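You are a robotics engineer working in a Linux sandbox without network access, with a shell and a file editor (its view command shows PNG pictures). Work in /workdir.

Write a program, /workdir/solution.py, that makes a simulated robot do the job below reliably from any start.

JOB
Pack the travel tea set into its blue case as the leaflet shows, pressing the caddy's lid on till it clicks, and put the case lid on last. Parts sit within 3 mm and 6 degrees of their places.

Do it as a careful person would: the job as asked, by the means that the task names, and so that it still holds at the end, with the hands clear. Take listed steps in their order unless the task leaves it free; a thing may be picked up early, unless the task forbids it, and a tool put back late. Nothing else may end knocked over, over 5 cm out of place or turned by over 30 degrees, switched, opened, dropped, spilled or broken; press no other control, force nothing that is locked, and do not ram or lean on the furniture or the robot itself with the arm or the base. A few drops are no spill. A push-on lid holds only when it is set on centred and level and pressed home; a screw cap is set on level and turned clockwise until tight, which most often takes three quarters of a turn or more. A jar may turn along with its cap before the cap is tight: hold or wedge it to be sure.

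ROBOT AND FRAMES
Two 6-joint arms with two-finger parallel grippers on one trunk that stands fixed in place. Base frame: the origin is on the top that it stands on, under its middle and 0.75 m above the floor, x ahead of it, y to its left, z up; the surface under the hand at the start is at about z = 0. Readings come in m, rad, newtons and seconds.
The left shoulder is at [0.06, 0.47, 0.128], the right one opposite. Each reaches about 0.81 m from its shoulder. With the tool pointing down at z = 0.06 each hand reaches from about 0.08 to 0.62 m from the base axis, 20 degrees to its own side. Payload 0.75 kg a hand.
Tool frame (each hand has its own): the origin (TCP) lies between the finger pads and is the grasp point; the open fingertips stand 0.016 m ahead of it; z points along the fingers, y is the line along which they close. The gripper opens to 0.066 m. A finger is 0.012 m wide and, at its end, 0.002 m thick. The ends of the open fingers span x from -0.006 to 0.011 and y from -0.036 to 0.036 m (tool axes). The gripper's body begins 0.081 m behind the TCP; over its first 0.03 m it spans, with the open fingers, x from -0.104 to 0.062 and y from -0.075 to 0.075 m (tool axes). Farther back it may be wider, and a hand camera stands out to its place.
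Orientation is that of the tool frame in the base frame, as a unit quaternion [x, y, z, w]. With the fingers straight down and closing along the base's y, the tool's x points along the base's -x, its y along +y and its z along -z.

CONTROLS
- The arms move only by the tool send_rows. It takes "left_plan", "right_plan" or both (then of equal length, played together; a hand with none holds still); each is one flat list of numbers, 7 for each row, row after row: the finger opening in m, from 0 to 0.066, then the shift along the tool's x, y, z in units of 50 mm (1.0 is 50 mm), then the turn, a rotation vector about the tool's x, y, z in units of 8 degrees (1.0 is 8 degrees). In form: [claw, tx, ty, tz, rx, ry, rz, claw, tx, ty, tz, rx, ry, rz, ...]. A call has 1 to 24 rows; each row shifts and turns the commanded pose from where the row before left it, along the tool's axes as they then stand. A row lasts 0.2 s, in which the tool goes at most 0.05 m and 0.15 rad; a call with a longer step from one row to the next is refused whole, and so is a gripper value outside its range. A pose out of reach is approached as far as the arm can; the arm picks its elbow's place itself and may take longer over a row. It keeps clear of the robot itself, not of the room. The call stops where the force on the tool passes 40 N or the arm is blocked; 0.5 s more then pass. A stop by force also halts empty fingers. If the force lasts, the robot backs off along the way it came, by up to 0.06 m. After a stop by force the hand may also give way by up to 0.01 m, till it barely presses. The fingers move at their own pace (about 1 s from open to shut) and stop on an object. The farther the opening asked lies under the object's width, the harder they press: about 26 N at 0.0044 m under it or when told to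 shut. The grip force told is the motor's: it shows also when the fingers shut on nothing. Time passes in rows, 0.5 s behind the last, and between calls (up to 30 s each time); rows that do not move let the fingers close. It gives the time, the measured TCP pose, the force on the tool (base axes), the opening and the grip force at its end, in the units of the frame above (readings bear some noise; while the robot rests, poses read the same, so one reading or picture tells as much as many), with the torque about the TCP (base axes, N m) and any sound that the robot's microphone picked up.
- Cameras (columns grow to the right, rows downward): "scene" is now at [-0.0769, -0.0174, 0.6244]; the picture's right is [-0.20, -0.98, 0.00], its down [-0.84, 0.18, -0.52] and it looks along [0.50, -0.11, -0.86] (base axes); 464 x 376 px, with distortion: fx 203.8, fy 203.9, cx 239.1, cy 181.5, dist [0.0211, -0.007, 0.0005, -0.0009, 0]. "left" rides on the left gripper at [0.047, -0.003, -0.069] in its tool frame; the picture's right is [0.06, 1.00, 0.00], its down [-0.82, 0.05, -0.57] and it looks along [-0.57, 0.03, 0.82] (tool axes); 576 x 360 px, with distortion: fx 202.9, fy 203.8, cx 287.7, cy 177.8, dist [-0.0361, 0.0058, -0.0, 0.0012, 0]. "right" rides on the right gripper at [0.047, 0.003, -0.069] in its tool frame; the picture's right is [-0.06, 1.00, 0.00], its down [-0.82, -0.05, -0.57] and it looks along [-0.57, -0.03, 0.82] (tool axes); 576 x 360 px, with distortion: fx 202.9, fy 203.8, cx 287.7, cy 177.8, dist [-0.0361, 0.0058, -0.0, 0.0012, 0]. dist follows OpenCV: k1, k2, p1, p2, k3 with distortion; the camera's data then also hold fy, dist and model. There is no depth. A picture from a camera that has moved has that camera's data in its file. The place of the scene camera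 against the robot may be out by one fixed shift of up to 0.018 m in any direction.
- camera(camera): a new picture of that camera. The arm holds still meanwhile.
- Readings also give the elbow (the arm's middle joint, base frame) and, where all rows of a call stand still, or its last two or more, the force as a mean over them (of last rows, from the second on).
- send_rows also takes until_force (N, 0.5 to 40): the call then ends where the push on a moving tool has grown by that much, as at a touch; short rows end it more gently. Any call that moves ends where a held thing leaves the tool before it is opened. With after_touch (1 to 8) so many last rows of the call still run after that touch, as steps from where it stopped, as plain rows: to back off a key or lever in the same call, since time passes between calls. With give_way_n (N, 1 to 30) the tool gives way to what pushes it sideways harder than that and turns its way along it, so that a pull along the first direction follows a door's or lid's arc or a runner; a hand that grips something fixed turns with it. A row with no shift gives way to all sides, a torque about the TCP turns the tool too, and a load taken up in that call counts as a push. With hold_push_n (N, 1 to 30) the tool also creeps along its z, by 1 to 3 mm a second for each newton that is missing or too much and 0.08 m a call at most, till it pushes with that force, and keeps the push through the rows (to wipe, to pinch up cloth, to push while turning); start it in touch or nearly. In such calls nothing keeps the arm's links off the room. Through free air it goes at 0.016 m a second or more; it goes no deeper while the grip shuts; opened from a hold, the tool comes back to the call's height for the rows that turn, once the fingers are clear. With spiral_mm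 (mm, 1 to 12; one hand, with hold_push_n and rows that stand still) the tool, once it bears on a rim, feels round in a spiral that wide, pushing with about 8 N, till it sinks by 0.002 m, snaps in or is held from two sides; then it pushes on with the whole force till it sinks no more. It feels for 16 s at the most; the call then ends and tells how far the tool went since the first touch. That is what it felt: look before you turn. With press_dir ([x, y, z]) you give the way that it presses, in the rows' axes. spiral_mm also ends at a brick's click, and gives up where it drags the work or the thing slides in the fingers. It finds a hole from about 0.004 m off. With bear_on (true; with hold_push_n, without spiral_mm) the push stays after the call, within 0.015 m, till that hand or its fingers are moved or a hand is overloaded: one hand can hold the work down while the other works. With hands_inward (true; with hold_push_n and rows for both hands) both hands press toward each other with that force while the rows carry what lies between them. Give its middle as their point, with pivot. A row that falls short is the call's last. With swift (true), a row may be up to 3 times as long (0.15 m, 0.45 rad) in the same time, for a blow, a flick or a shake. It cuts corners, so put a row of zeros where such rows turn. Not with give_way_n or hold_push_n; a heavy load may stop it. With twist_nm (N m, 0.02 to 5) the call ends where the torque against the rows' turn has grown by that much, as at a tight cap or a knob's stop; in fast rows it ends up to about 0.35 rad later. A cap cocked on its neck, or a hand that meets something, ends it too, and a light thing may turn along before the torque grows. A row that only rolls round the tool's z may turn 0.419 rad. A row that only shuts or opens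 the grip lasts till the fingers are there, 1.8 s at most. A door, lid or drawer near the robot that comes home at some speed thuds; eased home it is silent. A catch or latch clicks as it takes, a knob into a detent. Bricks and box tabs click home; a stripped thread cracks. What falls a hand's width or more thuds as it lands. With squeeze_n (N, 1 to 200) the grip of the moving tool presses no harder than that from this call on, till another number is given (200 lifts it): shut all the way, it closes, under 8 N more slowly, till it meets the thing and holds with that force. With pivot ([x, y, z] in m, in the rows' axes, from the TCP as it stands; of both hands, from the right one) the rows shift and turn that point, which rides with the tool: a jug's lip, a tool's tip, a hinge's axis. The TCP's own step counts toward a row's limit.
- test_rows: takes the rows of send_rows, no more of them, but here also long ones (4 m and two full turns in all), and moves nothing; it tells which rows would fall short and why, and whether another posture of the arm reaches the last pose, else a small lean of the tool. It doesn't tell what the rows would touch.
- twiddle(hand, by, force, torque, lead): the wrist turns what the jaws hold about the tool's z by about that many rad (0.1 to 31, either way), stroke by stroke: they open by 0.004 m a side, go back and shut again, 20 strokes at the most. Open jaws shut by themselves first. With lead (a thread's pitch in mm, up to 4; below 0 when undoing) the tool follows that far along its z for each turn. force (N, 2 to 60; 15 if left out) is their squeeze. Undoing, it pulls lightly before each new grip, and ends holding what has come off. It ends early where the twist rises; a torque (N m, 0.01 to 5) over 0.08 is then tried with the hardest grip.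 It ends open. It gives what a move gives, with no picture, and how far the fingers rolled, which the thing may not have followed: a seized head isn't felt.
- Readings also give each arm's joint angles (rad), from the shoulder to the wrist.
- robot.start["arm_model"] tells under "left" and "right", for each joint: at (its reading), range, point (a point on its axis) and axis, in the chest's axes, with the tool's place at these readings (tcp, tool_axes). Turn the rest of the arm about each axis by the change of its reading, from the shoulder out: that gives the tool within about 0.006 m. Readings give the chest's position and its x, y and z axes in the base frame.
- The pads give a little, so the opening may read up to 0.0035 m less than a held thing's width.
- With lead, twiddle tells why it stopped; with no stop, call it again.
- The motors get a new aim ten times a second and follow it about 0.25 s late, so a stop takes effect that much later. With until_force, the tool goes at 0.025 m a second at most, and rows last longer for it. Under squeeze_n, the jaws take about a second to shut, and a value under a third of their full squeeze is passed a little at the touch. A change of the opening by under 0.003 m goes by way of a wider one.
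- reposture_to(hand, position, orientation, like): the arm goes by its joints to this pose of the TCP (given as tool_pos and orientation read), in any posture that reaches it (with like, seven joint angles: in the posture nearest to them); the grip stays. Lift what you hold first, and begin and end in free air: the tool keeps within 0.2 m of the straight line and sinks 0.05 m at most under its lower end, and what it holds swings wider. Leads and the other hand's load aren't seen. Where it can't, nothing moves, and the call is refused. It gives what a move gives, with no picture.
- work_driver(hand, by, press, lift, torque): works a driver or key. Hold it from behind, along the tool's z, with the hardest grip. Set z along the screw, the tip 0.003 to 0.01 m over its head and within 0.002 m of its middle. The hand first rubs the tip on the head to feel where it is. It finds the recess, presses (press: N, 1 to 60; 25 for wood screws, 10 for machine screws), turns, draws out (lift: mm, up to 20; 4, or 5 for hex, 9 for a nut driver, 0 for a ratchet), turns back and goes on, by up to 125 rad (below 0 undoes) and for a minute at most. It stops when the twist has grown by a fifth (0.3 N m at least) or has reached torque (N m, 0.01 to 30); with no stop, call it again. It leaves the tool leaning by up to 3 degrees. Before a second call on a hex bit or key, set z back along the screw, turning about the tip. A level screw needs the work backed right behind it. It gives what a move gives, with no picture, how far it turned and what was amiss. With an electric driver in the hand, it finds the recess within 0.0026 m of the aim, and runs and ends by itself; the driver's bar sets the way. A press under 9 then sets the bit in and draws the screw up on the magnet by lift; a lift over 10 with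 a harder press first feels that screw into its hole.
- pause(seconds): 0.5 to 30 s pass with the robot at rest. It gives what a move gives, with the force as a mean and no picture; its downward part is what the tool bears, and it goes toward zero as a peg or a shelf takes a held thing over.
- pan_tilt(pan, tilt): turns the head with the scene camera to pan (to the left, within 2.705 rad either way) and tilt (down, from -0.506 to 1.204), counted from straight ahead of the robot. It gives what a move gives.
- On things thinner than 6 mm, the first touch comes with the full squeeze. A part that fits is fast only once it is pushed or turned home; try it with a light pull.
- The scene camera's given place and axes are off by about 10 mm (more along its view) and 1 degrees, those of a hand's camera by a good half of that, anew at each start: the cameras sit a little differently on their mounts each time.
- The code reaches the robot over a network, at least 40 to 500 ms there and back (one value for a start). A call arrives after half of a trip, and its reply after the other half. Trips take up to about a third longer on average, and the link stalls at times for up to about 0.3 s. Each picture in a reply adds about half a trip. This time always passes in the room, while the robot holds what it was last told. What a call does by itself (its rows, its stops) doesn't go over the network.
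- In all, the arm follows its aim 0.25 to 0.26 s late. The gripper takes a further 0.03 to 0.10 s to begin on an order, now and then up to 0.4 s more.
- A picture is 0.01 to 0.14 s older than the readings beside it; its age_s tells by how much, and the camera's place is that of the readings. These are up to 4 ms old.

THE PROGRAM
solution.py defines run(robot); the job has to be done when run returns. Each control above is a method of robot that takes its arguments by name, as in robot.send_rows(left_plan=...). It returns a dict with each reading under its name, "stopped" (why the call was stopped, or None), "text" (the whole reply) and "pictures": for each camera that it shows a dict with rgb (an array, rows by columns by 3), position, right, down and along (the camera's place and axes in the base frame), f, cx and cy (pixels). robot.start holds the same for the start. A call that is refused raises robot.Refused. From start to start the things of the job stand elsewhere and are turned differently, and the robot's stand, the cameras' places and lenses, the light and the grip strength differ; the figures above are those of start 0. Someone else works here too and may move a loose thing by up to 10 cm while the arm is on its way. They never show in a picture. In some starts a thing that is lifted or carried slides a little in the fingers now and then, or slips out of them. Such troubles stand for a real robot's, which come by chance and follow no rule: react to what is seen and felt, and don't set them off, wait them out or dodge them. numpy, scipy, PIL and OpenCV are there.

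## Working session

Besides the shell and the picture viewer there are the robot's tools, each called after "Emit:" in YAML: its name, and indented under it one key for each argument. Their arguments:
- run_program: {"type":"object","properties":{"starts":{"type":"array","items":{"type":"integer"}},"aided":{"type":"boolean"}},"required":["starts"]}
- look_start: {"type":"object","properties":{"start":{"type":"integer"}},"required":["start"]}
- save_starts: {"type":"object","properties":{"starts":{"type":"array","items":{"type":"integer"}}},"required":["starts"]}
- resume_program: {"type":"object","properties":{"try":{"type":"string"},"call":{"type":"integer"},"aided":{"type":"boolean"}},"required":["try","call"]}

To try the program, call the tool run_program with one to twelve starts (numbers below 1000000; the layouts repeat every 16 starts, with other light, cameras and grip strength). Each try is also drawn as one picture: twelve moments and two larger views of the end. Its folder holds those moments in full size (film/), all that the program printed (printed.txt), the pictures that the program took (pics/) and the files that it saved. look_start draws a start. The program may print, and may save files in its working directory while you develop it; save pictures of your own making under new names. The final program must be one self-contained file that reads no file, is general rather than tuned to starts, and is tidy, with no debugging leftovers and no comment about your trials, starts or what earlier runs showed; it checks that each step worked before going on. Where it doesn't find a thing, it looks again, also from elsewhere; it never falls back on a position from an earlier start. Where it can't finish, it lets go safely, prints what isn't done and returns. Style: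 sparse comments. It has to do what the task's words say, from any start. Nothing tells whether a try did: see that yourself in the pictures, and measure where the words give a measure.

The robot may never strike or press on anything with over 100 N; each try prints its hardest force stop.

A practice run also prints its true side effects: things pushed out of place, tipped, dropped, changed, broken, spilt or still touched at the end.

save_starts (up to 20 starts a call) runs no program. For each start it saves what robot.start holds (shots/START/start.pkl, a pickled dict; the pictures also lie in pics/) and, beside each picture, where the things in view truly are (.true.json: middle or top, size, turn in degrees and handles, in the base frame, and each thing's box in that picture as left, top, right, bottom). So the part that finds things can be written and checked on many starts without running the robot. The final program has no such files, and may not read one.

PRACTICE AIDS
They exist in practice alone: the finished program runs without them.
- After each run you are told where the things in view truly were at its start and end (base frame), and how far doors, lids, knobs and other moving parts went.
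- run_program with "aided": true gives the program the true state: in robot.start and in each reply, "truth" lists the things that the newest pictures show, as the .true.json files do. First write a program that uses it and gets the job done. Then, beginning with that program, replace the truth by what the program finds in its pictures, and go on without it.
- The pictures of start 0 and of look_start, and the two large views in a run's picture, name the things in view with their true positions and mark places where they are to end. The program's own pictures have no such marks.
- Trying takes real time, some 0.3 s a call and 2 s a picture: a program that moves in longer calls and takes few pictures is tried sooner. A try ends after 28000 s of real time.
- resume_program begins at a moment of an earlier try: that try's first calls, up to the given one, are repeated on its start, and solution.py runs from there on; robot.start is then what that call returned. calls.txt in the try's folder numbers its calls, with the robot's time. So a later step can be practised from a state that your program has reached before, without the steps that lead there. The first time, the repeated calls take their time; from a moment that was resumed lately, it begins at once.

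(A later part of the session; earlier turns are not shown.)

```bash
cd /workdir && cat src/70_task.py
```

```text
# ---------------------------------------------------------------- the job

# x, y, z, yaw and pitch of the tool for pictures that cover each arm's side of the table
SURVEY = {"right": [(0.32, -0.09, 0.24, 50, -5), (0.17, -0.08, 0.27, 10, -15), (0.28, -0.36, 0.3, 0, -15), (0.35, -0.23, 0.29, 80, -15)],
          "left": [(0.36, 0.33, 0.27, 0, -15), (0.17, 0.27, 0.27, -10, -15), (0.13, 0.08, 0.27, -80, -15), (0.31, 0.14, 0.25, -45, -10)]}
ROUND_THE_CASE = [(55, 5, 0), (130, 0, -15), (-20, 10, 15)]
STEADY = (2 * MM, 2 * MM, 2 * MM, 0.012, 0.012, 0.02)
NEARBY = (3 * MM, 3 * MM, 3 * MM, 0.07, 0.07, 0.07)
LEVEL = (3 * MM, 3 * MM, 3 * MM, 0.004, 0.004, 0.07)
CLOSE, WIDE = (5, 3, 2, 1.5, 1.5), (12, 8, 5, 3, 2, 1.5, 1.5)
CERTAIN = 10 * DEG
SEATED = 5.2 * MM
TRIES = 14
# where each attempt at a slot aims, in shares of the play along the tool's x and y
NUDGES = np.array([(0, 0, 0), (0, 0, 0), (0.6, 0, 0), (-0.6, 0, 0), (0, 0.6, 0), (0, -0.6, 0)])


def refined(thing, views, others):
    """The thing, turned anew where these views show its spout or label well."""
    turned = thing if lying(thing) else oriented(thing, views, others)
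    return turned if turned.doubt < CERTAIN else thing


def measure(guesses, view, others, spread=NEARBY):
    """The best fit to one picture from these guesses."""
    fits = [fit(guess, [view], others, spread, reaches, play=0.01) for guess in guesses for reaches in (CLOSE, WIDE)]
    return max(fits, key=lambda thing: thing.score)


class Packer:
    def __init__(self, robot):
        self.arms = [Arm(robot, "right"), Arm(robot, "left")]
        self.table = Table(self.arms)
        self.active, self.watcher = self.arms[0], None
        self.lid_rest = None
        self.case_lost, self.hunts = False, 0

    def other(self, arm):
        return self.arms[1 - self.arms.index(arm)]

    def clicked(self):
        return any(arm.clicked for arm in self.arms)

    def nearest(self, point):
        return min(self.arms, key=lambda arm: norm(arm.shoulder - point))

    # ---- moving and looking

    def in_the_way(self, arm):
        other = self.other(arm)
        return self.table.obstacles() + [part.at(other.pose @ part.pose) for part in [other.load, *HAND_RODS] if part]

    def go(self, arm, target):
        for _ in range(3):
            obstacles = self.in_the_way(arm)
            low = arm.load and arm.load.shape is not CASE_LID and low_route(arm, target, obstacles, self.table.board)
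            DBG.say('  low', *([len(low), np.array([(w @ arm.load.pose).p[2] for w in low]).round(3) * 1000] if low else [None])) if arm.load else 0 #dbg
            if arm.move(*(low or route(arm, target, obstacles)), step=0.03 if arm.load else 0.035):
                return
            if arm.reply["stopped"]:
                break
        raise Trouble(f"the {arm.name} arm was held up on its way")

    def park(self, arm):
        target = tool_pose((0.22, -0.4 * arm.side, 0.28), 0.4 * arm.side)
        if norm(arm.pose.p - target.p) > 0.03 and not arm.load and arm is not self.watcher:
            self.go(arm, target)

    def travel(self, arm, target):
        self.park(self.other(arm))
        self.active = arm
        self.go(arm, target)

    def look_from(self, arm, poses, count=None):
        """Pictures from those of these poses that the arm can get to."""
        views = []
        self.park(self.other(arm))
        for pose in map(arm.eased, poses):
            if len(views) != count and arm.reaches(pose, -MM) and gaps(pose(hand_points(FULL_OPEN)), self.in_the_way(arm)).min() > 0.022:
                try:
                    self.travel(arm, pose)
                except Trouble as trouble:
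                    print(trouble)
                views.append(arm.look())
        return views

    def look_round(self, arm, point, distance, angles, count=None, high=0.4):
        return self.look_from(arm, [vantage(arm, point, distance, yaw * arm.side, pitch, roll * arm.side, high)
                                    for yaw, pitch, roll in np.array(angles) * DEG], count)

    def survey(self, arm, shift=0.0):
        return self.look_from(arm, [tool_pose((x - shift, y, z + shift), yaw * DEG + 12 * shift * arm.side, pitch * DEG)
                                    for x, y, z, yaw, pitch in SURVEY[arm.name]])

    # ---- finding things

    def explore(self):
        table, views = self.table, []
        for arm in self.arms:
            guess = table.case and table.case.pose
            for shift in (0.0, 0.04, 0.02):
                views += self.survey(arm, shift)
                guess = guess or first_sight_of_case(views)
                if guess:
                    break
            else:
                raise Trouble("the case is not to be seen")
            table.set_case(calibrate_on(views, guess))
            table.loose = search([CASE_LID], views, [table.case], table.places()[::5])
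            views += self.look_round(arm, table.case.pose.p, 0.21, ROUND_THE_CASE)
        table.set_case(calibrate_on(views, table.case.pose))
        x, y, _ = table.case.pose.p
        table.board = find_flat(Thing(BOARD, upright(x, y, BOARD_TOP)), views, table.screens())
        table.fixed.append(find_flat(Thing(LEAFLET, Pose((x + 0.2, y, 0.138), rot_y(-60 * DEG))), views, table.screens()))
        places = table.places()
        table.discover(ORDER[:-1], views, places[places[:, 2] == 0])
        DBG.world(self) #dbg

    def hunt_case(self):
        for arm in self.arms:
            views = self.look_round(arm, self.table.case.pose.p, 0.32, ROUND_THE_CASE, 2)
            case = find_flat(self.table.case, views, self.table.screens(self.table.case), 32)
            if case.score > 0.33:
                self.table.set_case(case.pose)
                self.case_lost = False
                return
        raise Trouble("the case is not to be found")

    def hunt(self, shape):
        """Looks for a lost part: first in the case and about the hand that lost it, then all over."""
        table, arm, near = self.table, self.active, self.active.pose.p * [1, 1, 0]
        turn, self.hunts = 25 * (self.hunts % 3), self.hunts + 1
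        views = self.look_round(arm, near, 0.42 if shape is CASE_LID else 0.28, [(yaw - turn, -10, 0) for yaw in (20, 100, -50)])
        for attempt in range(3):
            for slot in table.slots(shape):
                part = Thing(shape, table.case.pose @ slot)
                for view in best_views(part, views, table.screens(), 1):
                    if colour_match(part, [view], table.screens())[0] > 0.5 and self.inspect(part, view, 0.4):
                        return
            if table.discover([shape], views, table.places(near, 0.8 if attempt else 0.16, dropped=True)):
                return
            if attempt < 2:
                views += self.survey(self.other(arm), 0.04 * attempt) + self.survey(arm, 0.04 * attempt)
        if not any(thing.shape is shape for thing in table.loose):
            raise Trouble(f"the {shape.name} is not to be found")

    def look_at_part(self, part, views):
        """Measures a loose part anew and gives by how much its turn changed. If it has moved, it is looked for nearby."""
        table, others = self.table, self.table.screens(part)
        seen = fit(part, views, others, (4 * MM, 4 * MM, 3 * MM, 0.1, 0.1, 0.1))
        if not lying(part) and judge(seen, views[-1:], others).score < 0.42 and part.shape is not CASE_LID:
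            afresh = max(identify(part.shape, part.pose(2 * part.shape.middle) * [1, 1, 0], views[-1:], others),
                         identify_fallen(part.shape, part.middle, views[-1:], others), key=lambda thing: thing.score)
            if afresh.score > seen.score + 0.05:
                seen = spun(afresh, part.pose.yaw - afresh.pose.yaw)
                seen.doubt = part.doubt
        DBG.seen(views[-1].arm, 'look', part, seen, views[-1], others) #dbg
        if seen.score < SURE + 0.03 or norm(seen.middle - part.middle) > 8 * MM:
            table.loose.remove(part)
            table.discover([part.shape], views[-1:], table.places(part.middle, 0.13))
            raise Trouble(f"the {part.shape.name} is not where it was")
        seen = table.levelled(refined(seen, views, others))
        turn = norm(seen.pose.minus(part.pose)[3:])
        part.pose, part.doubt = seen.pose, seen.doubt
        return turn

    def study(self, part):
        """Looks closely from several sides till it is plain how the part lies, or where its spout or label is."""
        table, arm, views = self.table, self.nearest(part.middle), []
        if lying(part):
            views = self.look_round(arm, part.middle, 0.22, [(yaw, 20, 0) for yaw in (0, 120, -120, 60, 180, -60)], 3)
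            table.loose.remove(part)
            if not table.discover([part.shape], views, table.places(part.middle, 0.06, dropped=True)):
                raise Trouble(f"the {part.shape.name} is not where it was")
            part = table.loose[-1]
        for turn in (180, 60, 300):
            if part.doubt < CERTAIN or lying(part):
                break
            sides = [tool_pose(part.middle + rise * UP, part.pose.yaw + (turn + off) * DEG) for rise in (0.1, 0.15) for off in (0, 30, -30)]
            views += self.look_from(arm, sides, 1)
            if views:
                self.look_at_part(part, views)
        return part

    def sight_case(self, view, others):
        """The case's pose as this picture has it."""
        case, others = self.table.case, others + self.table.screens(self.table.case)
        seen = fit(case, [view], others, STEADY, CLOSE, play=0.01)
        if seen.score < 0.4:
            again = measure([case], view, others, (8 * MM, 8 * MM, 2 * MM, 0.012, 0.012, 0.06))
            seen = again if again.score > seen.score + 0.05 else seen
        DBG.seen(view.arm, 'case', case, seen, view, others) #dbg
        if seen.score < 0.22:
            self.case_lost = True
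            raise Trouble("the case is not where it was")
        if norm(seen.pose(CASE.hull) - case.hull, axis=1).max() > 4 * MM:
            self.table.set_case(seen.pose)
        return seen.pose

    # ---- picking up

    def pick(self, arm, part, grip):
        shape, views = part.shape, []
        self.travel(arm, (part.pose @ grip).shifted(APPROACH * way_in(part, part.pose @ grip)))
        for _ in range(2):
            views.append(arm.look())
            if self.look_at_part(part, views) > 15 * DEG:
                raise Trouble(f"the {shape.name} is turned otherwise than it seemed")
            target = part.pose @ grip
            way = way_in(part, target)
            if len(views) == 1:
                arm.move(target.shifted((overlap(part, target) + 0.014) * way), step=0.015)
        arm.opening = wide_opening(shape)
        arm.settle(target.shifted((overlap(part, target) + 6 * MM) * way), 1.5 * MM)
        if arm.descend(target, way, 4 * MM) > 5.5 * MM:
            raise Trouble(f"the fingers met something on the way to the {shape.name}")
        arm.settle(target, 1.5 * MM, 3)
        arm.set_opening(0)
        DBG.say('  grasp error', arm.pose.minus(target)[:3] * 1000, 'width', arm.width * 1000, arm.reply[arm.name + '_grip_force']) #dbg
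        if not 0.7 * HANDLING[shape].width - 2 * MM < arm.width < HANDLING[shape].width + 4 * MM:
            raise Trouble(f"the fingers did not close on the {shape.name}")
        load = part.at(arm.pose.inv() @ part.pose)
        load.pose.p[1] -= load.pose(HANDLING[shape].contact * UP)[1]
        self.table.loose.remove(part)
        if shape is CASE_LID and self.table.case.distance(part.hull).min() > 5 * MM:
            self.lid_rest = part.pose
        arm.take(load)
        arm.move(arm.pose.raised(0.02), step=6 * MM)
        self.check_load(arm.look())

    def check_load(self, view):
        """Measures how the part sits in the fingers."""
        load = view.arm.load
        held = load.at(view.tool @ load.pose)
        seen = measure([held], view, ())
        if seen.score < 0.45 or norm(seen.middle - held.middle) > 3 * MM:
            seen = measure([seen, *slides(held, view.tool, (-12, 0, 12))], view, ())
        if seen.score < 0.33:
            seen = measure([seen, *slides(held, view.tool, (-55, -40, -25, 25, 40, 55))], view, ())
        seen = refined(seen, [view], ())
        DBG.seen(view.arm, 'hand', held, seen, view, ()) #dbg
        if seen.score < 0.2:
            return held
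        load.pose = view.tool.inv() @ seen.pose
        return seen

    # ---- setting down

    def let_go(self, arm):
        """Opens the fingers and lifts them clear. Gives the part as it was left."""
        part = arm.load.at(arm.pose @ arm.load.pose)
        arm.load = None
        arm.set_opening(slack_opening(part.shape))
        arm.move(arm.pose.raised(max(overlap(part, arm.pose), 0.012) + 0.012), step=6 * MM)
        arm.opening = FULL_OPEN
        arm.move(arm.pose.raised(0.025))
        return part

    def put_down(self, arm, goal):
        self.travel(arm, goal.raised(0.02) @ arm.load.pose.inv())
        self.check_load(arm.look())
        target = goal @ arm.load.pose.inv()
        arm.settle(target.raised(8 * MM), 2 * MM)
        arm.descend(target.raised(-4 * MM), UP, 4 * MM, 4 * MM)
        self.table.loose.append(self.table.levelled(self.let_go(arm)))

    def put_back(self, arm):
        """Gets rid of the load: on a free spot if it can, else on what is right below the hand."""
        rests = self.table.rests_for_load(arm)[:8:3] if arm.load.shape is not CASE_LID else [self.lid_rest]
        for rest in filter(None, rests):
            try:
                return self.put_down(arm, rest)
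            except Trouble as trouble:
                print(trouble)
                if not arm.load:
                    return
        arm.descend(arm.pose.raised(-arm.pose(arm.load.hull)[:, 2].min() - 4 * MM), UP)
        self.table.loose.append(self.table.levelled(self.let_go(arm)))

    def post_watcher(self, arm):
        """The case lid hides the case from the hand that holds it, so the other hand looks in from low beside it."""
        angles = [(yaw, pitch, 0) for pitch in (48, 40) for yaw in (42, 36, 50, 30)]
        views = self.look_round(arm, self.table.case.pose.p, 0.32, angles, 1, 0.32)
        if not views:
            raise Trouble("the case can't be watched")
        self.table.set_case(self.sight_case(views[0], []))
        self.watcher = arm

    def aim(self, arm, goal):
        """The tool's pose that has its load at the goal."""
        view = arm.look()
        seen = self.check_load(view)
        if self.watcher:
            view = self.watcher.look()
            before, seen = seen, measure([seen], view, [self.table.case], STEADY)
            if seen.score < 0.3:
                seen = measure([seen, *slides(seen, arm.pose, (-16, -8, 0, 8, 16))], view, [self.table.case])
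            DBG.seen(view.arm, 'watch', before, seen, view, [self.table.case]) #dbg
            if seen.score < 0.16:
                raise Trouble("the case lid is not seen to hang right")
        target = self.sight_case(view, [seen]) @ goal @ seen.pose.inv() @ arm.pose
        clear = gaps(target(hand_points(arm.width)), self.table.obstacles()).min()
        if clear < -2.5 * MM or not arm.reaches(target) or target.axis[2] > -0.7:
            raise Trouble(f"the {seen.shape.name} has shifted too far in the fingers")
        return target

    def insert(self, arm, goal):
        shape = arm.load.shape
        entry, play = HANDLING[shape].entry, HANDLING[shape].play
        self.travel(arm, (self.table.case.pose @ goal).raised(entry + clearance(shape)) @ arm.load.pose.inv())
        if shape is CASE_LID:
            target = self.aim(arm, goal)
            arm.settle(target.raised(entry + clearance(shape) - 5 * MM), 2 * MM)
            if arm.descend(target.raised(entry + HOVER), UP, 4 * MM) > 5.5 * MM:
                raise Trouble("the case lid caught on something")
        if shape is CADDY_LID:
            arm.clicked = self.other(arm).clicked = False
        for attempt, nudge in enumerate(NUDGES):
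            for _ in range(2):
                target = self.aim(arm, goal) @ Pose(nudge * play)
                target = DBG.spoil(target, shape, attempt) #dbg
                arm.settle(target.raised(entry + 8 * MM), play / 2)
                DBG.say('  hover error', arm.pose.minus(target.raised(entry + 8 * MM)) * [1000, 1000, 1000, 57, 57, 57]) #dbg
            seat = target.raised(-3 * MM)
            left = arm.descend(seat, UP, 4.5 * MM, 3.6 * MM) - 3 * MM
            DBG.say('  left', left * 1000) #dbg
            if shape is CASE_LID and left > SEATED and attempt > 0:
                arm.feel_for_hole()
                left = (arm.pose.p - target.p)[2]
                DBG.say('  spiral', arm.pose.minus(target)[:3] * 1000, arm.force) #dbg
            if 3 * MM < left < entry - 9 * MM:
                left = arm.descend(seat, UP) - 3 * MM
            if shape is CADDY_LID and left < entry - 3.5 * MM:
                arm.press(24 * MM)
                return self.let_go(arm)
            if left < SEATED:
                return self.let_go(arm)
            arm.move(target.raised(entry + HOVER), step=5 * MM)
        raise Trouble(f"the {shape.name} does not go in")

    def press_home(self, arm, lid):
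        """Presses on the middle of the caddy's lid with the shut fingertips."""
        touch = tool_pose(lid.pose(CADDY_LID.height * UP), np.arctan2(-arm.pose.R[1, 0], -arm.pose.R[0, 0])) @ Pose((-PAD, 0, -TIP))
        self.travel(arm, touch.raised(0.03))
        arm.set_opening(0)
        arm.settle(touch.raised(8 * MM), 1.5 * MM)
        arm.descend(touch, UP, 4 * MM)
        arm.press(36 * MM)
        arm.move(touch.raised(0.04), step=8 * MM)
        arm.set_opening(FULL_OPEN)

    def locate(self, part, view):
        """Measures a part at the case against it. Gives the part, the case's pose and how far the part is off the nearest slot."""
        table, shape = self.table, part.shape
        slot = min(table.slots(shape), key=lambda s: norm((table.case.pose @ s).p - part.pose.p))
        seated = part.at(upright(*(table.case.pose @ slot).p, part.pose.yaw))
        seen = measure([part, seated], view, table.screens())
        level = measure([seated, seen.at(stood_up(seen))], view, table.screens(), LEVEL)
        DBG.say('  level', level.score, level.support / max(seen.support, 1)) #dbg
        seen = refined(level if level.support > 0.75 * seen.support else seen, [view], table.screens())
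        DBG.seen(view.arm, 'set', part, seen, view, table.screens()) #dbg
        case = self.sight_case(view, [seen])
        table.set_case(case)
        return seen.at(case.inv() @ seen.pose), slot

    def inspect(self, part, view, sure=0.3):
        """Looks whether the part sits in one of its slots; if so it counts as packed."""
        table, shape = self.table, part.shape
        local, slot = self.locate(part, view)
        part.pose, part.doubt = table.case.pose @ local.pose, local.doubt
        offset = local.middle - slot(shape.middle)
        turn = abs(wrap(local.pose.yaw - slot.yaw)) if shape in (TEAPOT, CADDY) else 0
        DBG.say('  seated', offset * 1000, local.pose.tilt / DEG, turn / DEG) #dbg
        if shape is CADDY_LID:
            if not self.clicked() and local.score > sure and norm(offset[:2]) < 3 * MM and offset[2] < 8 * MM and local.pose.tilt < 9 * DEG:
                self.press_home(view.arm, part)
            seated = self.clicked() and norm(offset[:2]) < 8 * MM
        else:
            down = -7 * MM < offset[2] < 2.5 * MM and local.pose.tilt < 5.5 * DEG
            seated = local.score > sure and norm(offset[:2]) < 4 * MM and down and turn < 4 * DEG
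        if seated:
            table.packed.append(part.at(upright(*local.pose(2 * shape.middle)[:2], slot.p[2], local.pose.yaw)))
            table.set_case(table.case.pose)
        return seated

    def audit(self):
        """Looks the topmost packed parts over; one that is not seen in its place has to be done again."""
        table = self.table
        doubtful = [part for part in table.packed if part.shape in (TEAPOT_LID, CUP, CADDY_LID)]
        for angles in ROUND_THE_CASE:
            for view in self.look_round(self.active, table.case.pose.p, 0.24, [angles]) if doubtful else ():
                placed = pieces([table.case.at(self.sight_case(view, []))])
                for part, there in zip(table.packed, placed[1:]):
                    if part in doubtful:
                        others = [thing for thing in placed if thing is not there]
                        seen = fit(there, [view], others, STEADY, (2, 1.5, 1.5), play=0.01)
                        DBG.say('  audit', part.shape.name, seen.score, colour_match(there, [view], others)[0], (seen.middle - there.middle) * 1000) #dbg
                        if seen.score > 0.2 and colour_match(there, [view], others)[0] > 0.5 and norm(seen.middle - there.middle) < 3.5 * MM:
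                            doubtful.remove(part)
        if doubtful:
            table.packed.remove(doubtful[0])
            table.set_case(table.case.pose)
            raise Trouble(f"the {doubtful[0].shape.name} is no longer seen in its place")

    # ---- the steps

    def recover(self):
        """Puts back what is held and brings the open hands up."""
        self.watcher = None
        for arm in self.arms:
            arm.relax()
            if arm.load:
                self.put_back(arm)
            if arm.opening < arm.width - 2 * MM:
                arm.set_opening(arm.width + 0.01)
            if arm.opening < FULL_OPEN:
                arm.move(arm.pose.raised(0.06), step=0.01)
                arm.set_opening(FULL_OPEN)

    def pack(self, shape):
        table = self.table
        if self.case_lost:
            self.hunt_case()
        if shape in table.missing():
            self.hunt(shape)
        if not any(thing.shape is shape for thing in table.loose):
            return
        if shape is CASE_LID:
            self.audit()
        part = self.study(table.choose(shape))
        plan = table.plan(part)
        DBG.plan(table, part, plan) #dbg
        arm = plan.arm
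        arm.tried += [part.pose @ plan.grip] + ([table.case.pose @ plan.goal @ plan.grip] if plan.direct else [])
        if shape is CASE_LID:
            self.post_watcher(self.other(arm))
        self.pick(arm, part, plan.grip)
        if not plan.direct:
            return self.put_down(arm, plan.goal)
        part = self.insert(arm, plan.goal)
        if not self.inspect(part, (self.watcher or arm).look()):
            table.loose.append(table.levelled(part))
            raise Trouble(f"the {shape.name} does not sit right")
        for arm in self.arms:
            arm.tried = []

    def work(self):
        tries = {}
        while self.table.to_do():
            shape, left = self.table.to_do()[0], len(self.table.to_do())
            tries[left] = tries.get(left, 0) + 1
            if tries[left] > TRIES:
                return
            try:
                self.recover()
                DBG.checkpoint(self) #dbg
                self.pack(shape)
            except Trouble as trouble:
                print(trouble)

    def finish(self):
        for _ in range(3):
            try:
                self.recover()
                for arm in (self.active, self.other(self.active)):
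                    self.park(arm)
                return
            except Trouble as trouble:
                print(trouble)


def run(robot):
    packer = Packer(robot)
    try:
        packer.explore()
        packer.work()
    except Trouble as trouble:
        print(trouble)
    packer.finish()
    left = [shape.name for shape in packer.table.to_do()]
    print("Not packed: " + ", ".join(left) if left else "The tea set is packed.")
```

```bash
cd /workdir && cat src/60_plan.py
```

```text
# ---------------------------------------------------------------- planning

Handling = namedtuple("Handling", "contact tips width entry play")
# height at which the pads touch, height of the fingertips, width there, how deep the part goes into its place, and its play there
HANDLING = {shape: Handling(*np.array(measures) * MM) for shape, measures in {
    TEAPOT: (37, 28, 57, 19, 1.5), STRAINER: (43, 38, 51, 36, 2), TEAPOT_LID: (23, 14.5, 15.6, 7, 1.8), CUP: (38, 26, 45, 19, 1.4),
    CADDY: (45, 34, 45, 19, 1.4), CADDY_LID: (8, 2.5, 46, 10, 1.4), CASE_LID: (112.6, 94, 12, 10, 1.5)}.items()}
Plan = namedtuple("Plan", "cost arm grip goal direct")
YAWS = np.arange(0, 360, 15) * DEG
HOVER, APPROACH, MARGIN, PACE = 12 * MM, 75 * MM, 16 * MM, 20 * MM
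BODY = np.array([(x, y, -h) for x in (-20, 20) for y in np.linspace(-75, 75, 9) for h in (78, 102)]
                + [(x, y, -h) for x in (40, 62) for y in (-22, 0, 22) for h in (72, 105)]
                + [(x, y, -h) for x in (-45, -70, -95, -118) for y in (-25, 0, 25) for h in (95, 145)]
                + [(x, y, -h) for x, y, _ in 35 * RING[::5] for h in (130, 170, 210, 240)]) * MM
ROBOT = [Thing(Post(*post), Pose()) for post in (
    ((0, 0, 0), (0, 0, 0.05), 0.04), ((0, 0, 0), (-0.04, 0, 0.6), 0.022),
    ((0.06, 0.47, -0.05), (0.06, 0.47, 0.08), 0.085), ((0.06, -0.47, -0.05), (0.06, -0.47, 0.08), 0.085))]

HAND_RODS = [Thing(Post(*post), Pose()) for post in (
    ((0, 0, -0.03), (0, 0, -0.25), 0.036), ((0, -0.06, -0.09), (0, 0.06, -0.09), 0.024), ((0.04, 0, -0.105), (-0.095, 0, -0.12), 0.032))]


def hand_points(opening):
    sections = [[np.interp(h, FINGER[:, 0], FINGER[:, k]) for k in range(3)] for h in np.array([-17, -11, -4, 4, 14, 25, 38, 52, 66]) * MM]
    fingers = [(PAD + x * w, side * (opening / 2 + y), -h) for h, w, t in sections for side in (-1, 1) for x in (-1, 0, 1) for y in (0, t)]
    return np.vstack([fingers, BODY])


def gaps(points, obstacles, within=0.03):
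    """Distances from the points to the table and to each obstacle that comes near."""
    out = [points[:, 2].min()]
    for thing in pieces(obstacles):
        near = points[norm(points - thing.middle, axis=1) < thing.shape.bound + within]
        if len(near):
            out.append(thing.distance(near).min())
    return np.array(out)


def wide_opening(shape):
    return min(FULL_OPEN, HANDLING[shape].width + (16 * MM if HANDLING[shape].width > 0.03 else 24 * MM))


def slack_opening(shape):
    return min(FULL_OPEN, HANDLING[shape].width + 8 * MM)


def clearance(shape):
    """How high over its place a part is brought in; the case lid has to clear what is packed."""
    return 85 * MM if shape is CASE_LID else HOVER


def grip_pose(shape, yaw, pitch):
    """The tool's pose in the part's frame. A grip from the side or from below takes the part by its middle."""
    contact, tips = HANDLING[shape][:2]
    if abs(pitch) > 65 * DEG:
        contact, overlap = 0.55 * shape.height, 9 * MM
    else:
        overlap = np.clip((contact - tips - 5.5 * MM * abs(np.sin(pitch))) / np.cos(pitch), 4 * MM, 17 * MM)
    return tool_pose(contact * UP, yaw, pitch) @ Pose((-PAD, 0, overlap - TIP))


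def way_in(part, tool):
    return -tool.axis if lying(part) else part.pose.axis


def overlap(part, tool):
    """How far the fingertips reach past the part's top."""
    way = way_in(part, tool)
    return (part.hull @ way).max() - tool((PAD, 0, TIP)) @ way


def slides(part, tool, angles):
    """Poses that a part may have slid or swung to in the fingers."""
    pad = tool((PAD, 0, TIP / 2))
    swings = [Pose(pad, rot(a * DEG * tool.R[:, 1])) @ Pose(-pad) for a in angles]
    return [part.at((swing @ part.pose).raised(-drop * MM)) for swing in swings for drop in (-4, 0, 5, 10)]


def pitches(part):
    if lying(part):
        angles = np.array([20, 30, 40, 50, 60, 75, 90, 105, 120, 135]) * DEG
        return np.r_[-angles, angles]
    return np.array([-16, -8, 0, 8, 16] if part.shape is CADDY_LID else [-27, -18, -9, 0, 9, 18, 27]) * DEG


def grip_costs(arm, part, tilts, opening, rise, obstacles, landmarks=None):
    """How awkward it is to have the hand on the part there, for each pitch and yaw of the grip."""
    costs = np.full((len(tilts), len(YAWS)), np.inf)
    points, mount = hand_points(opening), arm.true_mount()
    obstacles = [o for o in pieces(obstacles) if o.distance(part.middle) < 0.25]
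    for (i, pitch), (j, yaw) in product(enumerate(tilts), enumerate(YAWS)):
        if part.shape is CASE_LID and abs(np.cos(yaw)) > 0.01 or part.shape is TEAPOT and abs(np.cos(yaw)) < 0.6:
            continue
        tool = part.pose @ grip_pose(part.shape, yaw, pitch)
        way = way_in(part, tool)
        top = tool.shifted(rise * way)
        if abs(tool.R[2, 1]) > 0.6 or tool.axis[2] > -0.45 or not (arm.reaches(tool, 6 * MM) and arm.reaches(top, 3 * MM)):
            continue
        clear = gaps(np.vstack([tool(points) + step * way for step in (0, 0.012, 0.03, APPROACH)]), obstacles)
        if clear.min() < 0.5 * MM:
            continue
        q = arm.joints_for(tool)
        costs[i, j] = (6 * ramp(clear, 12 * MM, 0) ** 2).sum() + (lean(-tool.axis) ** 2).sum() * 3
        costs[i, j] += 8 * tool.R[2, 1] ** 2 if lying(part) else (pitch / (20 * DEG)) ** 2
        costs[i, j] += ramp(arm.stretch(top), 0.56, REACH) ** 2 + 2 * ramp(abs(q[5]), 2.2, 3.0) ** 2
        costs[i, j] += sum(1.5 * np.exp(-norm(tool.minus(old) / np.repeat([0.03, 0.5], 3)) ** 2) for old in arm.tried)
        if landmarks is not None:
            x, y, z = (top @ mount).inv()(landmarks).T
            costs[i, j] += 2 * ramp(np.mean((y > -0.85 * z) & (y < -0.15 * z) & (np.abs(x) < 1.3 * z)), 0.35, 0.05)
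    return costs


def best_carry(pick, place, turns):
    """The cheapest grip for a carry: cost, pitch index, yaw index, and the turn in yaw steps added at the goal."""
    total = np.array([pick + np.roll(place, -turn, axis=1) for turn in turns])
    k, i, j = np.unravel_index(total.argmin(), total.shape)
    return total[k, i, j], i, j, turns[k]


def route(arm, target, obstacles):
    """Way points up, across and down to the target, as low as is clear; if need be, bowed away from the robot."""
    start, points, best = arm.pose, hand_points(max(arm.opening, arm.width)), (3 * MM, None)
    if arm.load:
        points = np.vstack([points, arm.load.hull])
    for bow, height in product((0, 0.06), np.arange(0.06 if arm.load else 0.1, 0.36, 0.012)):
        a, b = (pose.raised(max(height - pose.p[2], 0)) for pose in (start, target))
        across = arm.line(a, b, 0.02)
        ways = [a, across[len(across) // 2].shifted([bow, 0, 0]), b] if bow else [a, b]
        path = [a] + [pose for here, there in zip(ways, ways[1:]) for pose in arm.line(here, there, 0.02)]
        clear = np.inf
        for pose in path:
            clear = min(clear, gaps(arm.eased(pose)(points), obstacles).min())
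            if clear < best[0]:
                break
        if clear > MARGIN:
            return [*ways, target]
        if clear > best[0] + 2 * MM:
            best = clear, [*ways, target]
    if best[1] is None:
        raise Trouble(f"the {arm.name} arm finds no clear way")
    return best[1]


def low_route(arm, target, obstacles, board):
    """Way points that keep the load close over the board and go round what stands there, so that it has not far to fall."""
    stations = [arm.pose, *arm.line(arm.pose, target, PACE)]
    aside = PACE * unit(np.cross(UP, target.p - arm.pose.p))
    load = np.vstack([arm.load.hull, arm.load.pose.p])
    points = np.vstack([hand_points(arm.width), load])

    @cache
    def lowest(i, j):
        pose = stations[i].shifted(j * aside)
        off_board = board.distance(pose(load) * [1, 1, 0]).max() > 0.012
        pose = pose.raised((0.045 if off_board else BOARD_TOP + MARGIN) - pose(load)[:, 2].min())
        while pose.p[2] < 0.25:
            gap = gaps(pose(points), obstacles).min()
            if gap > MARGIN - MM:
                return pose if arm.reaches(pose) else None
            pose = pose.raised(max(MARGIN - gap, 6 * MM))
        return None

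    goal, queue, done = (len(stations) - 1, 0), [(0.0, 0.0, [(0, 0)])], set()
    while queue and lowest(0, 0) and lowest(*goal):
        _, cost, cells = heapq.heappop(queue)
        if cells[-1] == goal:
            path = [lowest(*cell) for cell in cells]
            heights = maximum_filter1d([pose.p[2] for pose in path], 3)
            return [pose.raised(z - pose.p[2]) for pose, z in zip(path, heights)] + [target]
        if cells[-1] in done:
            continue
        done.add(cells[-1])
        here = lowest(*cells[-1])
        for cell in ((cells[-1][0] + i, cells[-1][1] + j) for i in (0, 1) for j in (-1, 0, 1)):
            there = lowest(*cell) if cell not in done and cell[0] <= goal[0] and abs(cell[1]) < 7 else None
            if there and abs(arm.joints_for(there)[5] - arm.joints_for(here)[5]) < 1:
                fall = max(pose(load)[:, 2].min() for pose in (here, there)) - BOARD_TOP
                total = cost + norm(there.p - here.p) * (1 + 5 * ramp(fall, MARGIN, 0.06))
                heapq.heappush(queue, (total + norm(there.p - target.p), total, cells + [cell]))
    return None


def vantage(arm, point, distance, yaw, pitch, roll, high=0.4):
    """The tool pose that shows the point that high above the middle of the hand's picture."""
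    camera = tool_pose(np.zeros(3), yaw, pitch, roll) @ arm.true_mount()
    return tool_pose(point - camera(distance * unit(np.array([0, -high, 1]))), yaw, pitch, roll)
```

```bash
cd /workdir && cat src/20_arm.py src/65_table.py
```

```text
# ---------------------------------------------------------------- arms

FULL_OPEN = 0.066
TIP, PAD = 0.017, 0.0025  # the fingertips' middle along the tool's z and x
UPPER_ARM, FOREARM, HAND = np.array([0.06, 0.0, 0.3]), 0.3, 0.1996
REACH = 0.598
STICTION = np.array([4.4, 13.0, 6.5, 2.0, 0.6, 5.5]) * 1e-3
LASTING = 0.2  # the share of a free joint's lag that the next move has to take back
# joint offsets, camera shift and turn on the hand, shift and turn of the arm's foot
CALIBRATION_SPREAD = np.repeat([0.015, 0.04, 0.007, 0.012, 0.004, 0.01], 3)
# finger outline: height over the TCP, half width, thickness
FINGER = np.array([[-17, 5.5, 2], [-6, 9, 7], [5, 13, 12], [25, 20, 21], [50, 28, 27], [78, 22, 27]]) * MM


class Arm:
    def __init__(self, robot, name):
        self.robot, self.name = robot, name
        self.side = 1 if name == "right" else -1
        model = robot.start["arm_model"][name]
        self.shoulder = np.array(model["point"][1]) + robot.start["chest position"]
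        self.limits = np.delete(model["range"], 2, axis=0)
        self.calibration = np.zeros(18)
        self.beige = np.array([0.04, -0.21])
        self.slack, self.lag = np.zeros(6), np.zeros(6)
        self.load, self.load_width = None, 0.0
        self.clicked = False
        self.tried = []
        self.take_in(robot.start)
        self.opening = FULL_OPEN if self.width > FULL_OPEN - 2 * MM else self.width
        self.mount = self.forward(self.q).inv() @ self.given_pose(robot.start["pictures"][name])

    def forward(self, q):
        upper = rot_z(self.side * q[0]) @ rot_y(q[1])
        fore = upper @ rot_y(q[2])
        R = fore @ rot_z(self.side * q[3]) @ rot_y(q[4]) @ rot_z(self.side * q[5])
        return Pose(self.shoulder + upper @ UPPER_ARM + FOREARM * fore[:, 2] + HAND * R[:, 2], R)

    def inverse(self, pose):
        w = pose.p - HAND * pose.axis - self.shoulder
        upper, crank = norm(UPPER_ARM), np.arctan2(UPPER_ARM[0], UPPER_ARM[2])
        bend = np.arccos(np.clip((w @ w - upper ** 2 - FOREARM ** 2) / (2 * upper * FOREARM), -1, 1))
        azimuth = np.arctan2(w[1], w[0])
        rise = np.arctan2(np.hypot(*w[:2]), w[2]) - np.arctan2(FOREARM * np.sin(bend), upper + FOREARM * np.cos(bend))
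        M = (rot_z(azimuth) @ rot_y(rise + bend)).T @ pose.R
        return np.array([self.side * azimuth, rise - crank, bend + crank, self.side * np.arctan2(M[1, 2], M[0, 2]),
                         np.arccos(np.clip(M[2, 2], -1, 1)), self.side * np.arctan2(M[2, 1], -M[2, 0])])

    def foot(self, c):
        R = rot(c[15:18])
        return Pose(self.shoulder - R @ self.shoulder + c[12:15], R)

    def true_tool(self, q, c=None):
        c = self.calibration if c is None else c
        return self.foot(c) @ self.forward(q + c[:6])

    def true_mount(self, c=None):
        return self.mount.nudged((self.calibration if c is None else c)[6:12])

    def joints_for(self, pose):
        return self.inverse(self.foot(self.calibration).inv() @ pose) - self.calibration[:6]

    def stretch(self, pose):
        return norm(pose.p - HAND * pose.axis - self.shoulder)

    def reaches(self, pose, spare=0.0):
        if not 0.2 < self.stretch(pose) < REACH - spare:
            return False
        q = self.joints_for(pose)
        within = np.all((q > self.limits[:, 0] + 0.08 + 10 * spare) & (q < self.limits[:, 1] - 0.08 - 10 * spare))
        return bool(within and q[4] > 0.35 and abs(q[3]) < 1.5)

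    def eased(self, pose):
        """The pose, leaned away from the shoulder as far as it takes to bring it into reach."""
        step = rot(DEG * unit(np.cross(-pose.axis, self.shoulder - pose.p)))
        for _ in range(45):
            if self.stretch(pose) < REACH:
                break
            pose = Pose(pose.p, step @ pose.R)
        return pose

    @property
    def pose(self):
        return self.true_tool(self.q)

    def take_in(self, reply):
        self.reply = reply
        joints = np.delete(reply[self.name + "_joint angles"], 2)
        self.q = self.inverse(Pose(reply[self.name + "_tool_pos"], self.forward(joints).R))
        self.width = reply[self.name + "_grip_width"]
        self.force = np.array(reply.get(self.name + "_mean force", reply[self.name + "_force"])) #dbg
        self.listen(reply)

    def listen(self, reply):
        for sound in re.findall(r"snap|click|pop", " ".join(re.findall(r"heard:.*", reply.get("text", "")))):
            self.clicked = sound != "pop"

    @staticmethod
    def given_pose(picture):
        u, _, vt = np.linalg.svd(np.array([picture["right"], picture["down"], picture["along"]], float).T)
        return Pose(picture["position"], u @ vt)

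    def look(self):
        reply = self.robot.camera(camera=self.name)
        self.listen(reply)
        DBG.reply(reply) #dbg
        return self.view_of(reply["pictures"][self.name])

    def view_of(self, picture):
        view = View(picture, self, self.inverse(self.given_pose(picture) @ self.mount.inv()))
        DBG.view(view, picture) #dbg
        return view

    def finger_mask(self, view):
        mask = np.zeros(view.rgb.shape[:2], np.uint8)
        for side in (-1, 1):
            rings = [[(x, side * (self.width / 2 + y), -h) for x in (PAD - w, PAD + w) for y in (0, t)] for h, w, t in FINGER[:5]]
            uv = view.project(view.tool(np.array(rings)))
            for a, b in zip(uv[:-1], uv[1:]):
                cv2.fillConvexPoly(mask, cv2.convexHull(np.clip(np.r_[a, b], -3000, 3000).astype(np.int32)), 1)
        return cv2.dilate(mask, np.ones((9, 9), np.uint8)) > 0

    def send(self, rows, **options):
        try:
            reply = self.robot.send_rows(**{self.name + "_plan": [float(v) for row in rows for v in row]}, **options)
        except self.robot.Refused as refusal:
            raise Trouble(f"the {self.name} arm refused a move: {refusal}")
        self.take_in(reply)
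        DBG.sent(self, rows, options) #dbg
        if reply["stopped"] or "short by" in reply["text"]:
            self.slack, self.lag = np.zeros(6), np.zeros(6)
        if self.load and self.width < self.load_width - 5 * MM:
            name, self.load = self.load.shape.name, None
            raise Trouble(f"the {name} slipped out of the fingers")
        return reply

    def take(self, load):
        self.load, self.load_width = load, self.width

    def hold_still(self, rows, **options):
        return self.send([[self.opening, 0, 0, 0, 0, 0, 0]] * rows, **options)

    def set_opening(self, opening):
        self.opening = float(np.clip(opening, 0, FULL_OPEN))
        self.hold_still(2)

    def line(self, start, end, step):
        """Poses on a straight line; the wrist rolls the way that its limits allow."""
        def split(pose):
            tilt = lean(-pose.axis)
            level = rot(-tilt) @ pose.R @ DOWN
            w = pose.p - HAND * pose.axis - self.shoulder
            azimuth = np.arctan2(w[1], w[0])
            return np.r_[pose.p, tilt, azimuth + wrap(np.arctan2(level[1, 0], level[0, 0]) - azimuth)]
        a, b = split(start), split(end)
        count = int(max(norm(b[:3] - a[:3]) / step, norm(b[3:] - a[3:]) / 0.12)) + 1
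        return [Pose(s[:3], rot(s[3:6]) @ rot_z(s[6]) @ DOWN) for s in np.linspace(a, b, count + 1)[1:]]

    def move(self, *targets, step=0.035, touching=False):
        """Follows straight lines, leading each joint by its stiction. Tells whether the move ran to its end."""
        path = [self.pose]
        for target in targets:
            path += self.line(path[-1], target, step)
        path = [self.eased(pose) for pose in path[1:]]
        if not self.reaches(path[-1], -3 * MM):
            raise Trouble(f"the {self.name} arm can't reach {path[-1].p.round(3)}")
        joints = [self.joints_for(pose) for pose in path]
        return all(self.follow(joints[first:first + 20], touching) for first in range(0, len(joints), 20))

    def follow(self, joints, touching=False):
        """In touch, what a joint lags beyond its stiction is a push, which the next move takes back."""
        rows, slack, anchor, last = [], self.slack, self.q, self.forward(self.q)
        for q in joints:
            moved = np.abs(q - anchor) > 0.7e-3
            slack, anchor = np.where(moved, np.sign(q - anchor) * STICTION, slack), np.where(moved, q, anchor)
            aim = self.forward(q + slack - self.slack - self.lag)
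            step = last.inv() @ aim
            parts = int(max(norm(step.p) / 0.049, norm(rotvec(step.R)) / 0.148)) + 1
            rows += [[self.opening, *(step.p / 0.05 / parts), *(rotvec(step.R) / (8 * DEG) / parts)]] * parts
            last = aim
        for first in range(0, len(rows), 24):
            reply = self.send(rows[first:first + 24])
            if reply["stopped"] or "short by" in reply["text"]:
                return False
        DBG.calls[-1].update(goal=joints[-1], lead=slack - self.slack - self.lag, slack0=self.slack, touching=touching) #dbg
        self.slack, self.lag = slack, (joints[-1] - self.q) * (1 if touching else LASTING)
        return True

    def relax(self):
        if norm(self.forward(self.q + self.lag).p - self.forward(self.q).p) > 2 * MM:
            self.follow([self.q])

    def settle(self, target, tolerance, tries=4):
        """Corrects till the fingertips, or the foot of the load, are that near their place sideways."""
        points = self.load.pose(self.load.shape.foot) if self.load else np.array([(PAD, y, TIP) for y in (-0.033, 0.033)])
        for _ in range(tries):
            error = self.pose(points) - target(points)
            if norm(error[:, :2], axis=1).max() < tolerance and np.abs(error[:, 2]).max() < 2.5 * MM or not self.move(target):
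                break

    def descend(self, target, way, free=0.0, stage=8 * MM):
        """Goes against the way to the target; after the free stretch in stages, so as to press only lightly on what it meets.

        Gives how much is left to go.
        """
        if free:
            self.move(target.shifted(max((self.pose.p - target.p) @ way - free, 0) * way), step=3 * MM)
            DBG.say('   free', self.pose.minus(target)[:3] * 1000, self.force) #dbg
        left = planned = (self.pose.p - target.p) @ way
        while min(planned, left) > MM:
            planned = min(planned, left) * (1 - 1 / np.ceil(min(planned, left) / stage))
            moved = self.move(target.shifted(planned * way), step=3 * MM, touching=True)
            left = (self.pose.p - target.p) @ way
            DBG.say('   down', planned * 1000, self.pose.minus(target)[:3] * 1000, self.force) #dbg
            if not moved or left > planned + 2.3 * MM + stage / 4:
                break
            if left < planned + 1.5 * MM:
                self.lag *= LASTING
        self.relax()
        return left

    def press(self, depth):
        """Presses down harder and harder, till there is a click or the aim lies that deep."""
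        start = self.pose
        for by in np.arange(6 * MM, depth + MM, 6 * MM):
            if self.clicked or not self.move(start.raised(-by), step=3 * MM, touching=True):
                break
            DBG.say('   press', by * 1000, self.pose.minus(start)[:3] * 1000, self.force) #dbg
        self.relax()

    def feel_for_hole(self):
        self.hold_still(10, hold_push_n=8, spiral_mm=3, press_dir=[float(v) for v in -UP @ self.pose.R])


# ---------------------------------------------------------------- the table

ORDER = [TEAPOT, STRAINER, TEAPOT_LID, CUP, CUP, CUP, CUP, CADDY, CADDY_LID, CASE_LID]
POCKET_OF = {TEAPOT: [(0, -np.pi / 2)], CADDY: [(1, np.pi)], CUP: [(2, 0), (3, 0), (4, 0), (5, 0)]}
STACKED_ON = {STRAINER: (TEAPOT, 20 * MM), TEAPOT_LID: (STRAINER, 40 * MM), CADDY_LID: (CADDY, 52 * MM)}
RELAY_COST = 5.0
ANY_TURN = range(len(YAWS))


class Table:
    """What is known of the things, and how best to carry them. Slots and packed parts are in the case's frame."""

    def __init__(self, arms):
        self.arms = arms
        self.case, self.board = None, None
        self.fixed, self.loose, self.packed = list(ROBOT), [], []

    def set_case(self, pose):
        self.case = Thing(Group([Thing(CASE, Pose()), *self.packed]), upright(*pose.p[:2], CASE_TOP, pose.yaw))

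    def to_do(self):
        return without(ORDER, self.packed)

    def missing(self):
        return without(ORDER, self.packed + self.loose)

    def obstacles(self, but=None):
        return [thing for thing in [self.case, self.board, *self.fixed, *self.loose] if thing and thing is not but]

    def screens(self, but=None):
        """What may hide a thing from a camera."""
        return [thing for thing in self.obstacles(but) if thing is not self.board and thing not in ROBOT]

    def slots(self, shape):
        if shape is CASE_LID:
            return [upright(0, 0, Case.LEDGE)]
        if shape in STACKED_ON:
            below, height = STACKED_ON[shape]
            return [part.pose.raised(height) for part in self.packed if part.shape is below]
        slots = [upright(*Case.POCKETS[k, :2], Case.FLOOR, yaw) for k, yaw in POCKET_OF[shape]]
        return [slot for slot in slots if all(norm(part.pose.p - slot.p) > 0.02 for part in self.packed)]

    def places(self, centre=(0.25, 0.0), radius=0.56, dropped=False):
        """Where a part may rest: on the table, on the case, in its pockets or, once dropped, on another part."""
        places = grid(radius, 6 * MM) + [centre[0], centre[1], 0]
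        places = places[(places[:, 0] > -0.03) & (places[:, 0] < 0.56)]
        for thing in self.fixed:
            places = places[(thing.distance(places + 0.02 * UP) > 0.012) & (thing.distance(places + 0.06 * UP) > 0.0)]
        over = (np.abs(self.case.pose.inv()(places)[:, :2]) < Case.INSERT).all(1)
        levels = [places[~over], places[over] + (CASE_TOP - 5 * MM) * UP, places[over] + (CASE_TOP + Case.FLOOR) * UP]
        for thing in self.loose + pieces([self.case])[1:] if dropped else ():
            top = places + (thing.hull[:, 2].max() - 5 * MM) * UP
            levels.append(top[thing.distance(top) < 0.024])
        return np.vstack(levels)

    def levelled(self, thing):
        """Takes a part that stands wholly on or off the board as upright. A lying one gets a level y axis."""
        on_board = self.board.distance(thing.pose(RING * 0.018) * [1, 1, 0] + (BOARD_TOP - 2 * MM) * UP) < 0
        flat = on_board.all() or not on_board.any()
        if thing.shape is not CASE_LID and thing.pose.tilt < (8 if flat else 4) * DEG:
            return thing.at(stood_up(thing))
        if lying(thing) and thing.shape is not CASE_LID:
            thing = spun(thing, np.arctan2(thing.pose.R[2, 1], thing.pose.R[2, 0]))
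            thing.doubt = np.pi if thing.shape in (TEAPOT, CADDY) else 0.0
        return thing

    def discover(self, shapes, views, places):
        found = search(shapes, views, self.screens(), places[::5] if shapes == [CASE_LID] else places)
        found = [thing for thing in found if thing.score > PLAIN or len(views) > 1]
        self.loose += [self.levelled(oriented(thing, views, self.screens() + [t for t in found if t is not thing])) for thing in found]
        DBG.say('  discover', *[f'{t.shape.name}:{t.score:.2f}' for t in found], *[t.pose.p * 1000 for t in found if len(found) == 1]) #dbg
        return bool(found)

    def beyond_board(self, points):
        x, y, _ = np.moveaxis(self.board.pose.inv()(points), -1, 0)
        return np.maximum(np.maximum(x - BOARD.half[0], np.abs(y) - BOARD.half[1]), 0)

    def pick_costs(self, arm, part, tilts, but):
        """Clutter may stand past the board's ends and far edge, so the hand does not lean out that way."""
        sunk = max(-gaps(part.hull, [self.board]).min(), 0)
        costs = grip_costs(arm, part.at(part.pose.raised(sunk)), tilts, wide_opening(part.shape), 0.03, self.obstacles(but))
        wrists = part.pose([[grip_pose(part.shape, yaw, pitch)(-0.15 * UP) for yaw in YAWS] for pitch in tilts])
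        return np.where(self.beyond_board(wrists) > self.beyond_board(part.middle) + 0.06, np.inf, costs)

    def place_costs(self, arm, part, goal, tilts):
        rise = HANDLING[part.shape].entry + clearance(part.shape)
        landmarks = None if part.shape is CASE_LID else self.case.pose(CASE.lines[::9, :3])
        return grip_costs(arm, part.at(goal), tilts, slack_opening(part.shape), rise, self.obstacles(part), landmarks)

    def free_spots(self, part, count):
        """Clear places on the board, near the middle between the arms."""
        spots = self.board.pose(grid(0.35, 0.015))
        spots = spots[(np.abs(self.board.pose.inv()(spots)[:, :2]) < BOARD.half - 0.035).all(1)]
        room = np.min([o.distance(spots + h * UP) for o in self.screens(part) for h in (0.008, 0.025, 0.05)], 0)
        merit = np.minimum(room, 0.07) - 0.3 * np.maximum(np.max([norm(spots - a.shoulder, axis=1) for a in self.arms], 0) - 0.54, 0)
        merit[room < part.shape.radius + 8 * MM] = -np.inf
        chosen = []
        while len(chosen) < count and np.isfinite(merit.max()):
            chosen.append(upright(*spots[merit.argmax()]))
            merit[norm(spots - chosen[-1].p, axis=1) < 0.05] = -np.inf
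        return chosen

    def plan(self, part):
        """The best carry to the part's slot, or to a free spot from which a later grip gets there."""
        shape, slot = part.shape, self.slots(part.shape)[0]
        turns = {TEAPOT: [0], CADDY: [0], CASE_LID: [0, len(YAWS) // 2]}.get(shape, ANY_TURN)
        tilts, level = pitches(part), pitches(part.at(slot))
        pick = {arm: self.pick_costs(arm, part, tilts, part) for arm in self.arms}
        place = {arm: self.place_costs(arm, part, self.case.pose @ slot, level) for arm in self.arms}

        def option(arm, carry, where, extra, direct=False):
            cost, i, j, turn = carry
            return Plan(cost + extra, arm, grip_pose(shape, YAWS[j], tilts[i]), where @ upright(0, 0, 0, YAWS[turn]), direct)

        def cheapest():
            return min([plan.cost for plan in plans], default=np.inf)

        plans = [option(arm, best_carry(pick[arm], place[arm], turns), slot, 0, True) for arm in self.arms if not lying(part)]
        spots = self.free_spots(part, 3) if shape is not CASE_LID and cheapest() > RELAY_COST + 3 else []
        stand = [{arm: self.place_costs(arm, part, spot, tilts) for arm in self.arms} for spot in spots]
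        for spot, drop in zip(spots, stand):
            again = {arm: self.pick_costs(arm, part.at(spot), level, part) for arm in self.arms}
            for turn in ANY_TURN:
                onward = min(best_carry(np.roll(again[a], -turn, axis=1), place[a], turns)[0] for a in self.arms)
                plans += [option(arm, best_carry(pick[arm], drop[arm], [turn]), spot, onward + RELAY_COST) for arm in self.arms]
        if lying(part) and cheapest() == np.inf:
            for (spot, drop), heading in product(zip(spots[:2], stand), YAWS[::4]):
                rest = resting(shape, spot.p, rot_z(heading) @ rot_y(np.pi / 2))
                onward = min(best_carry(self.pick_costs(a, part.at(rest), tilts, part), drop[a], ANY_TURN)[0] for a in self.arms)
                plans += [option(arm, best_carry(pick[arm], self.place_costs(arm, part, rest, tilts), ANY_TURN), rest, onward)
                          for arm in self.arms]
        if cheapest() == np.inf:
            self.loose.remove(part)
            raise Trouble(f"neither hand can get the {shape.name} to its place")
        return min(plans, key=lambda plan: plan.cost)

    def rests_for_load(self, arm):
        """Where the hand can stand its load up on the board, the handiest first."""
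        rests, points = [], hand_points(slack_opening(arm.load.shape))
        for spot, yaw in product(self.free_spots(arm.load, 5), YAWS):
            rest = spot @ upright(0, 0, 0, yaw)
            tool = rest @ arm.load.pose.inv()
            if arm.reaches(tool, 3 * MM) and arm.reaches(tool.raised(0.03)):
                clear = gaps(tool(points), self.obstacles())
                if clear.min() > 0:
                    rests.append((ramp(clear, 15 * MM, 0).sum() + 0.2 * norm(arm.joints_for(tool) - arm.q), rest))
        return [rest for _, rest in sorted(rests, key=lambda entry: entry[0])]

    def choose(self, shape):
        """The part for the next slot; of the cups, the one that serves the later slots best too."""
        parts = [thing for thing in self.loose if thing.shape is shape]
        if len(parts) == 1:
            return parts[0]
        level = pitches(Thing(shape, Pose()))
        picks = [[self.pick_costs(arm, part, level, part) for arm in self.arms] for part in parts]
        places = [[self.place_costs(arm, parts[0], self.case.pose @ slot, level) for arm in self.arms] for slot in self.slots(shape)[:len(parts)]]
        cost = np.array([[min(RELAY_COST + 6, *(best_carry(a, b, ANY_TURN)[0] for a, b in zip(pick, place))) for pick in picks] for place in places])
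        cost -= 20 * np.array([part.hull[:, 2].min() > 1.5 * BOARD_TOP for part in parts])
        order = min(permutations(range(len(parts))), key=lambda o: cost[range(len(cost)), o] @ 0.9 ** np.arange(len(cost)))
        return parts[order[0]]
```

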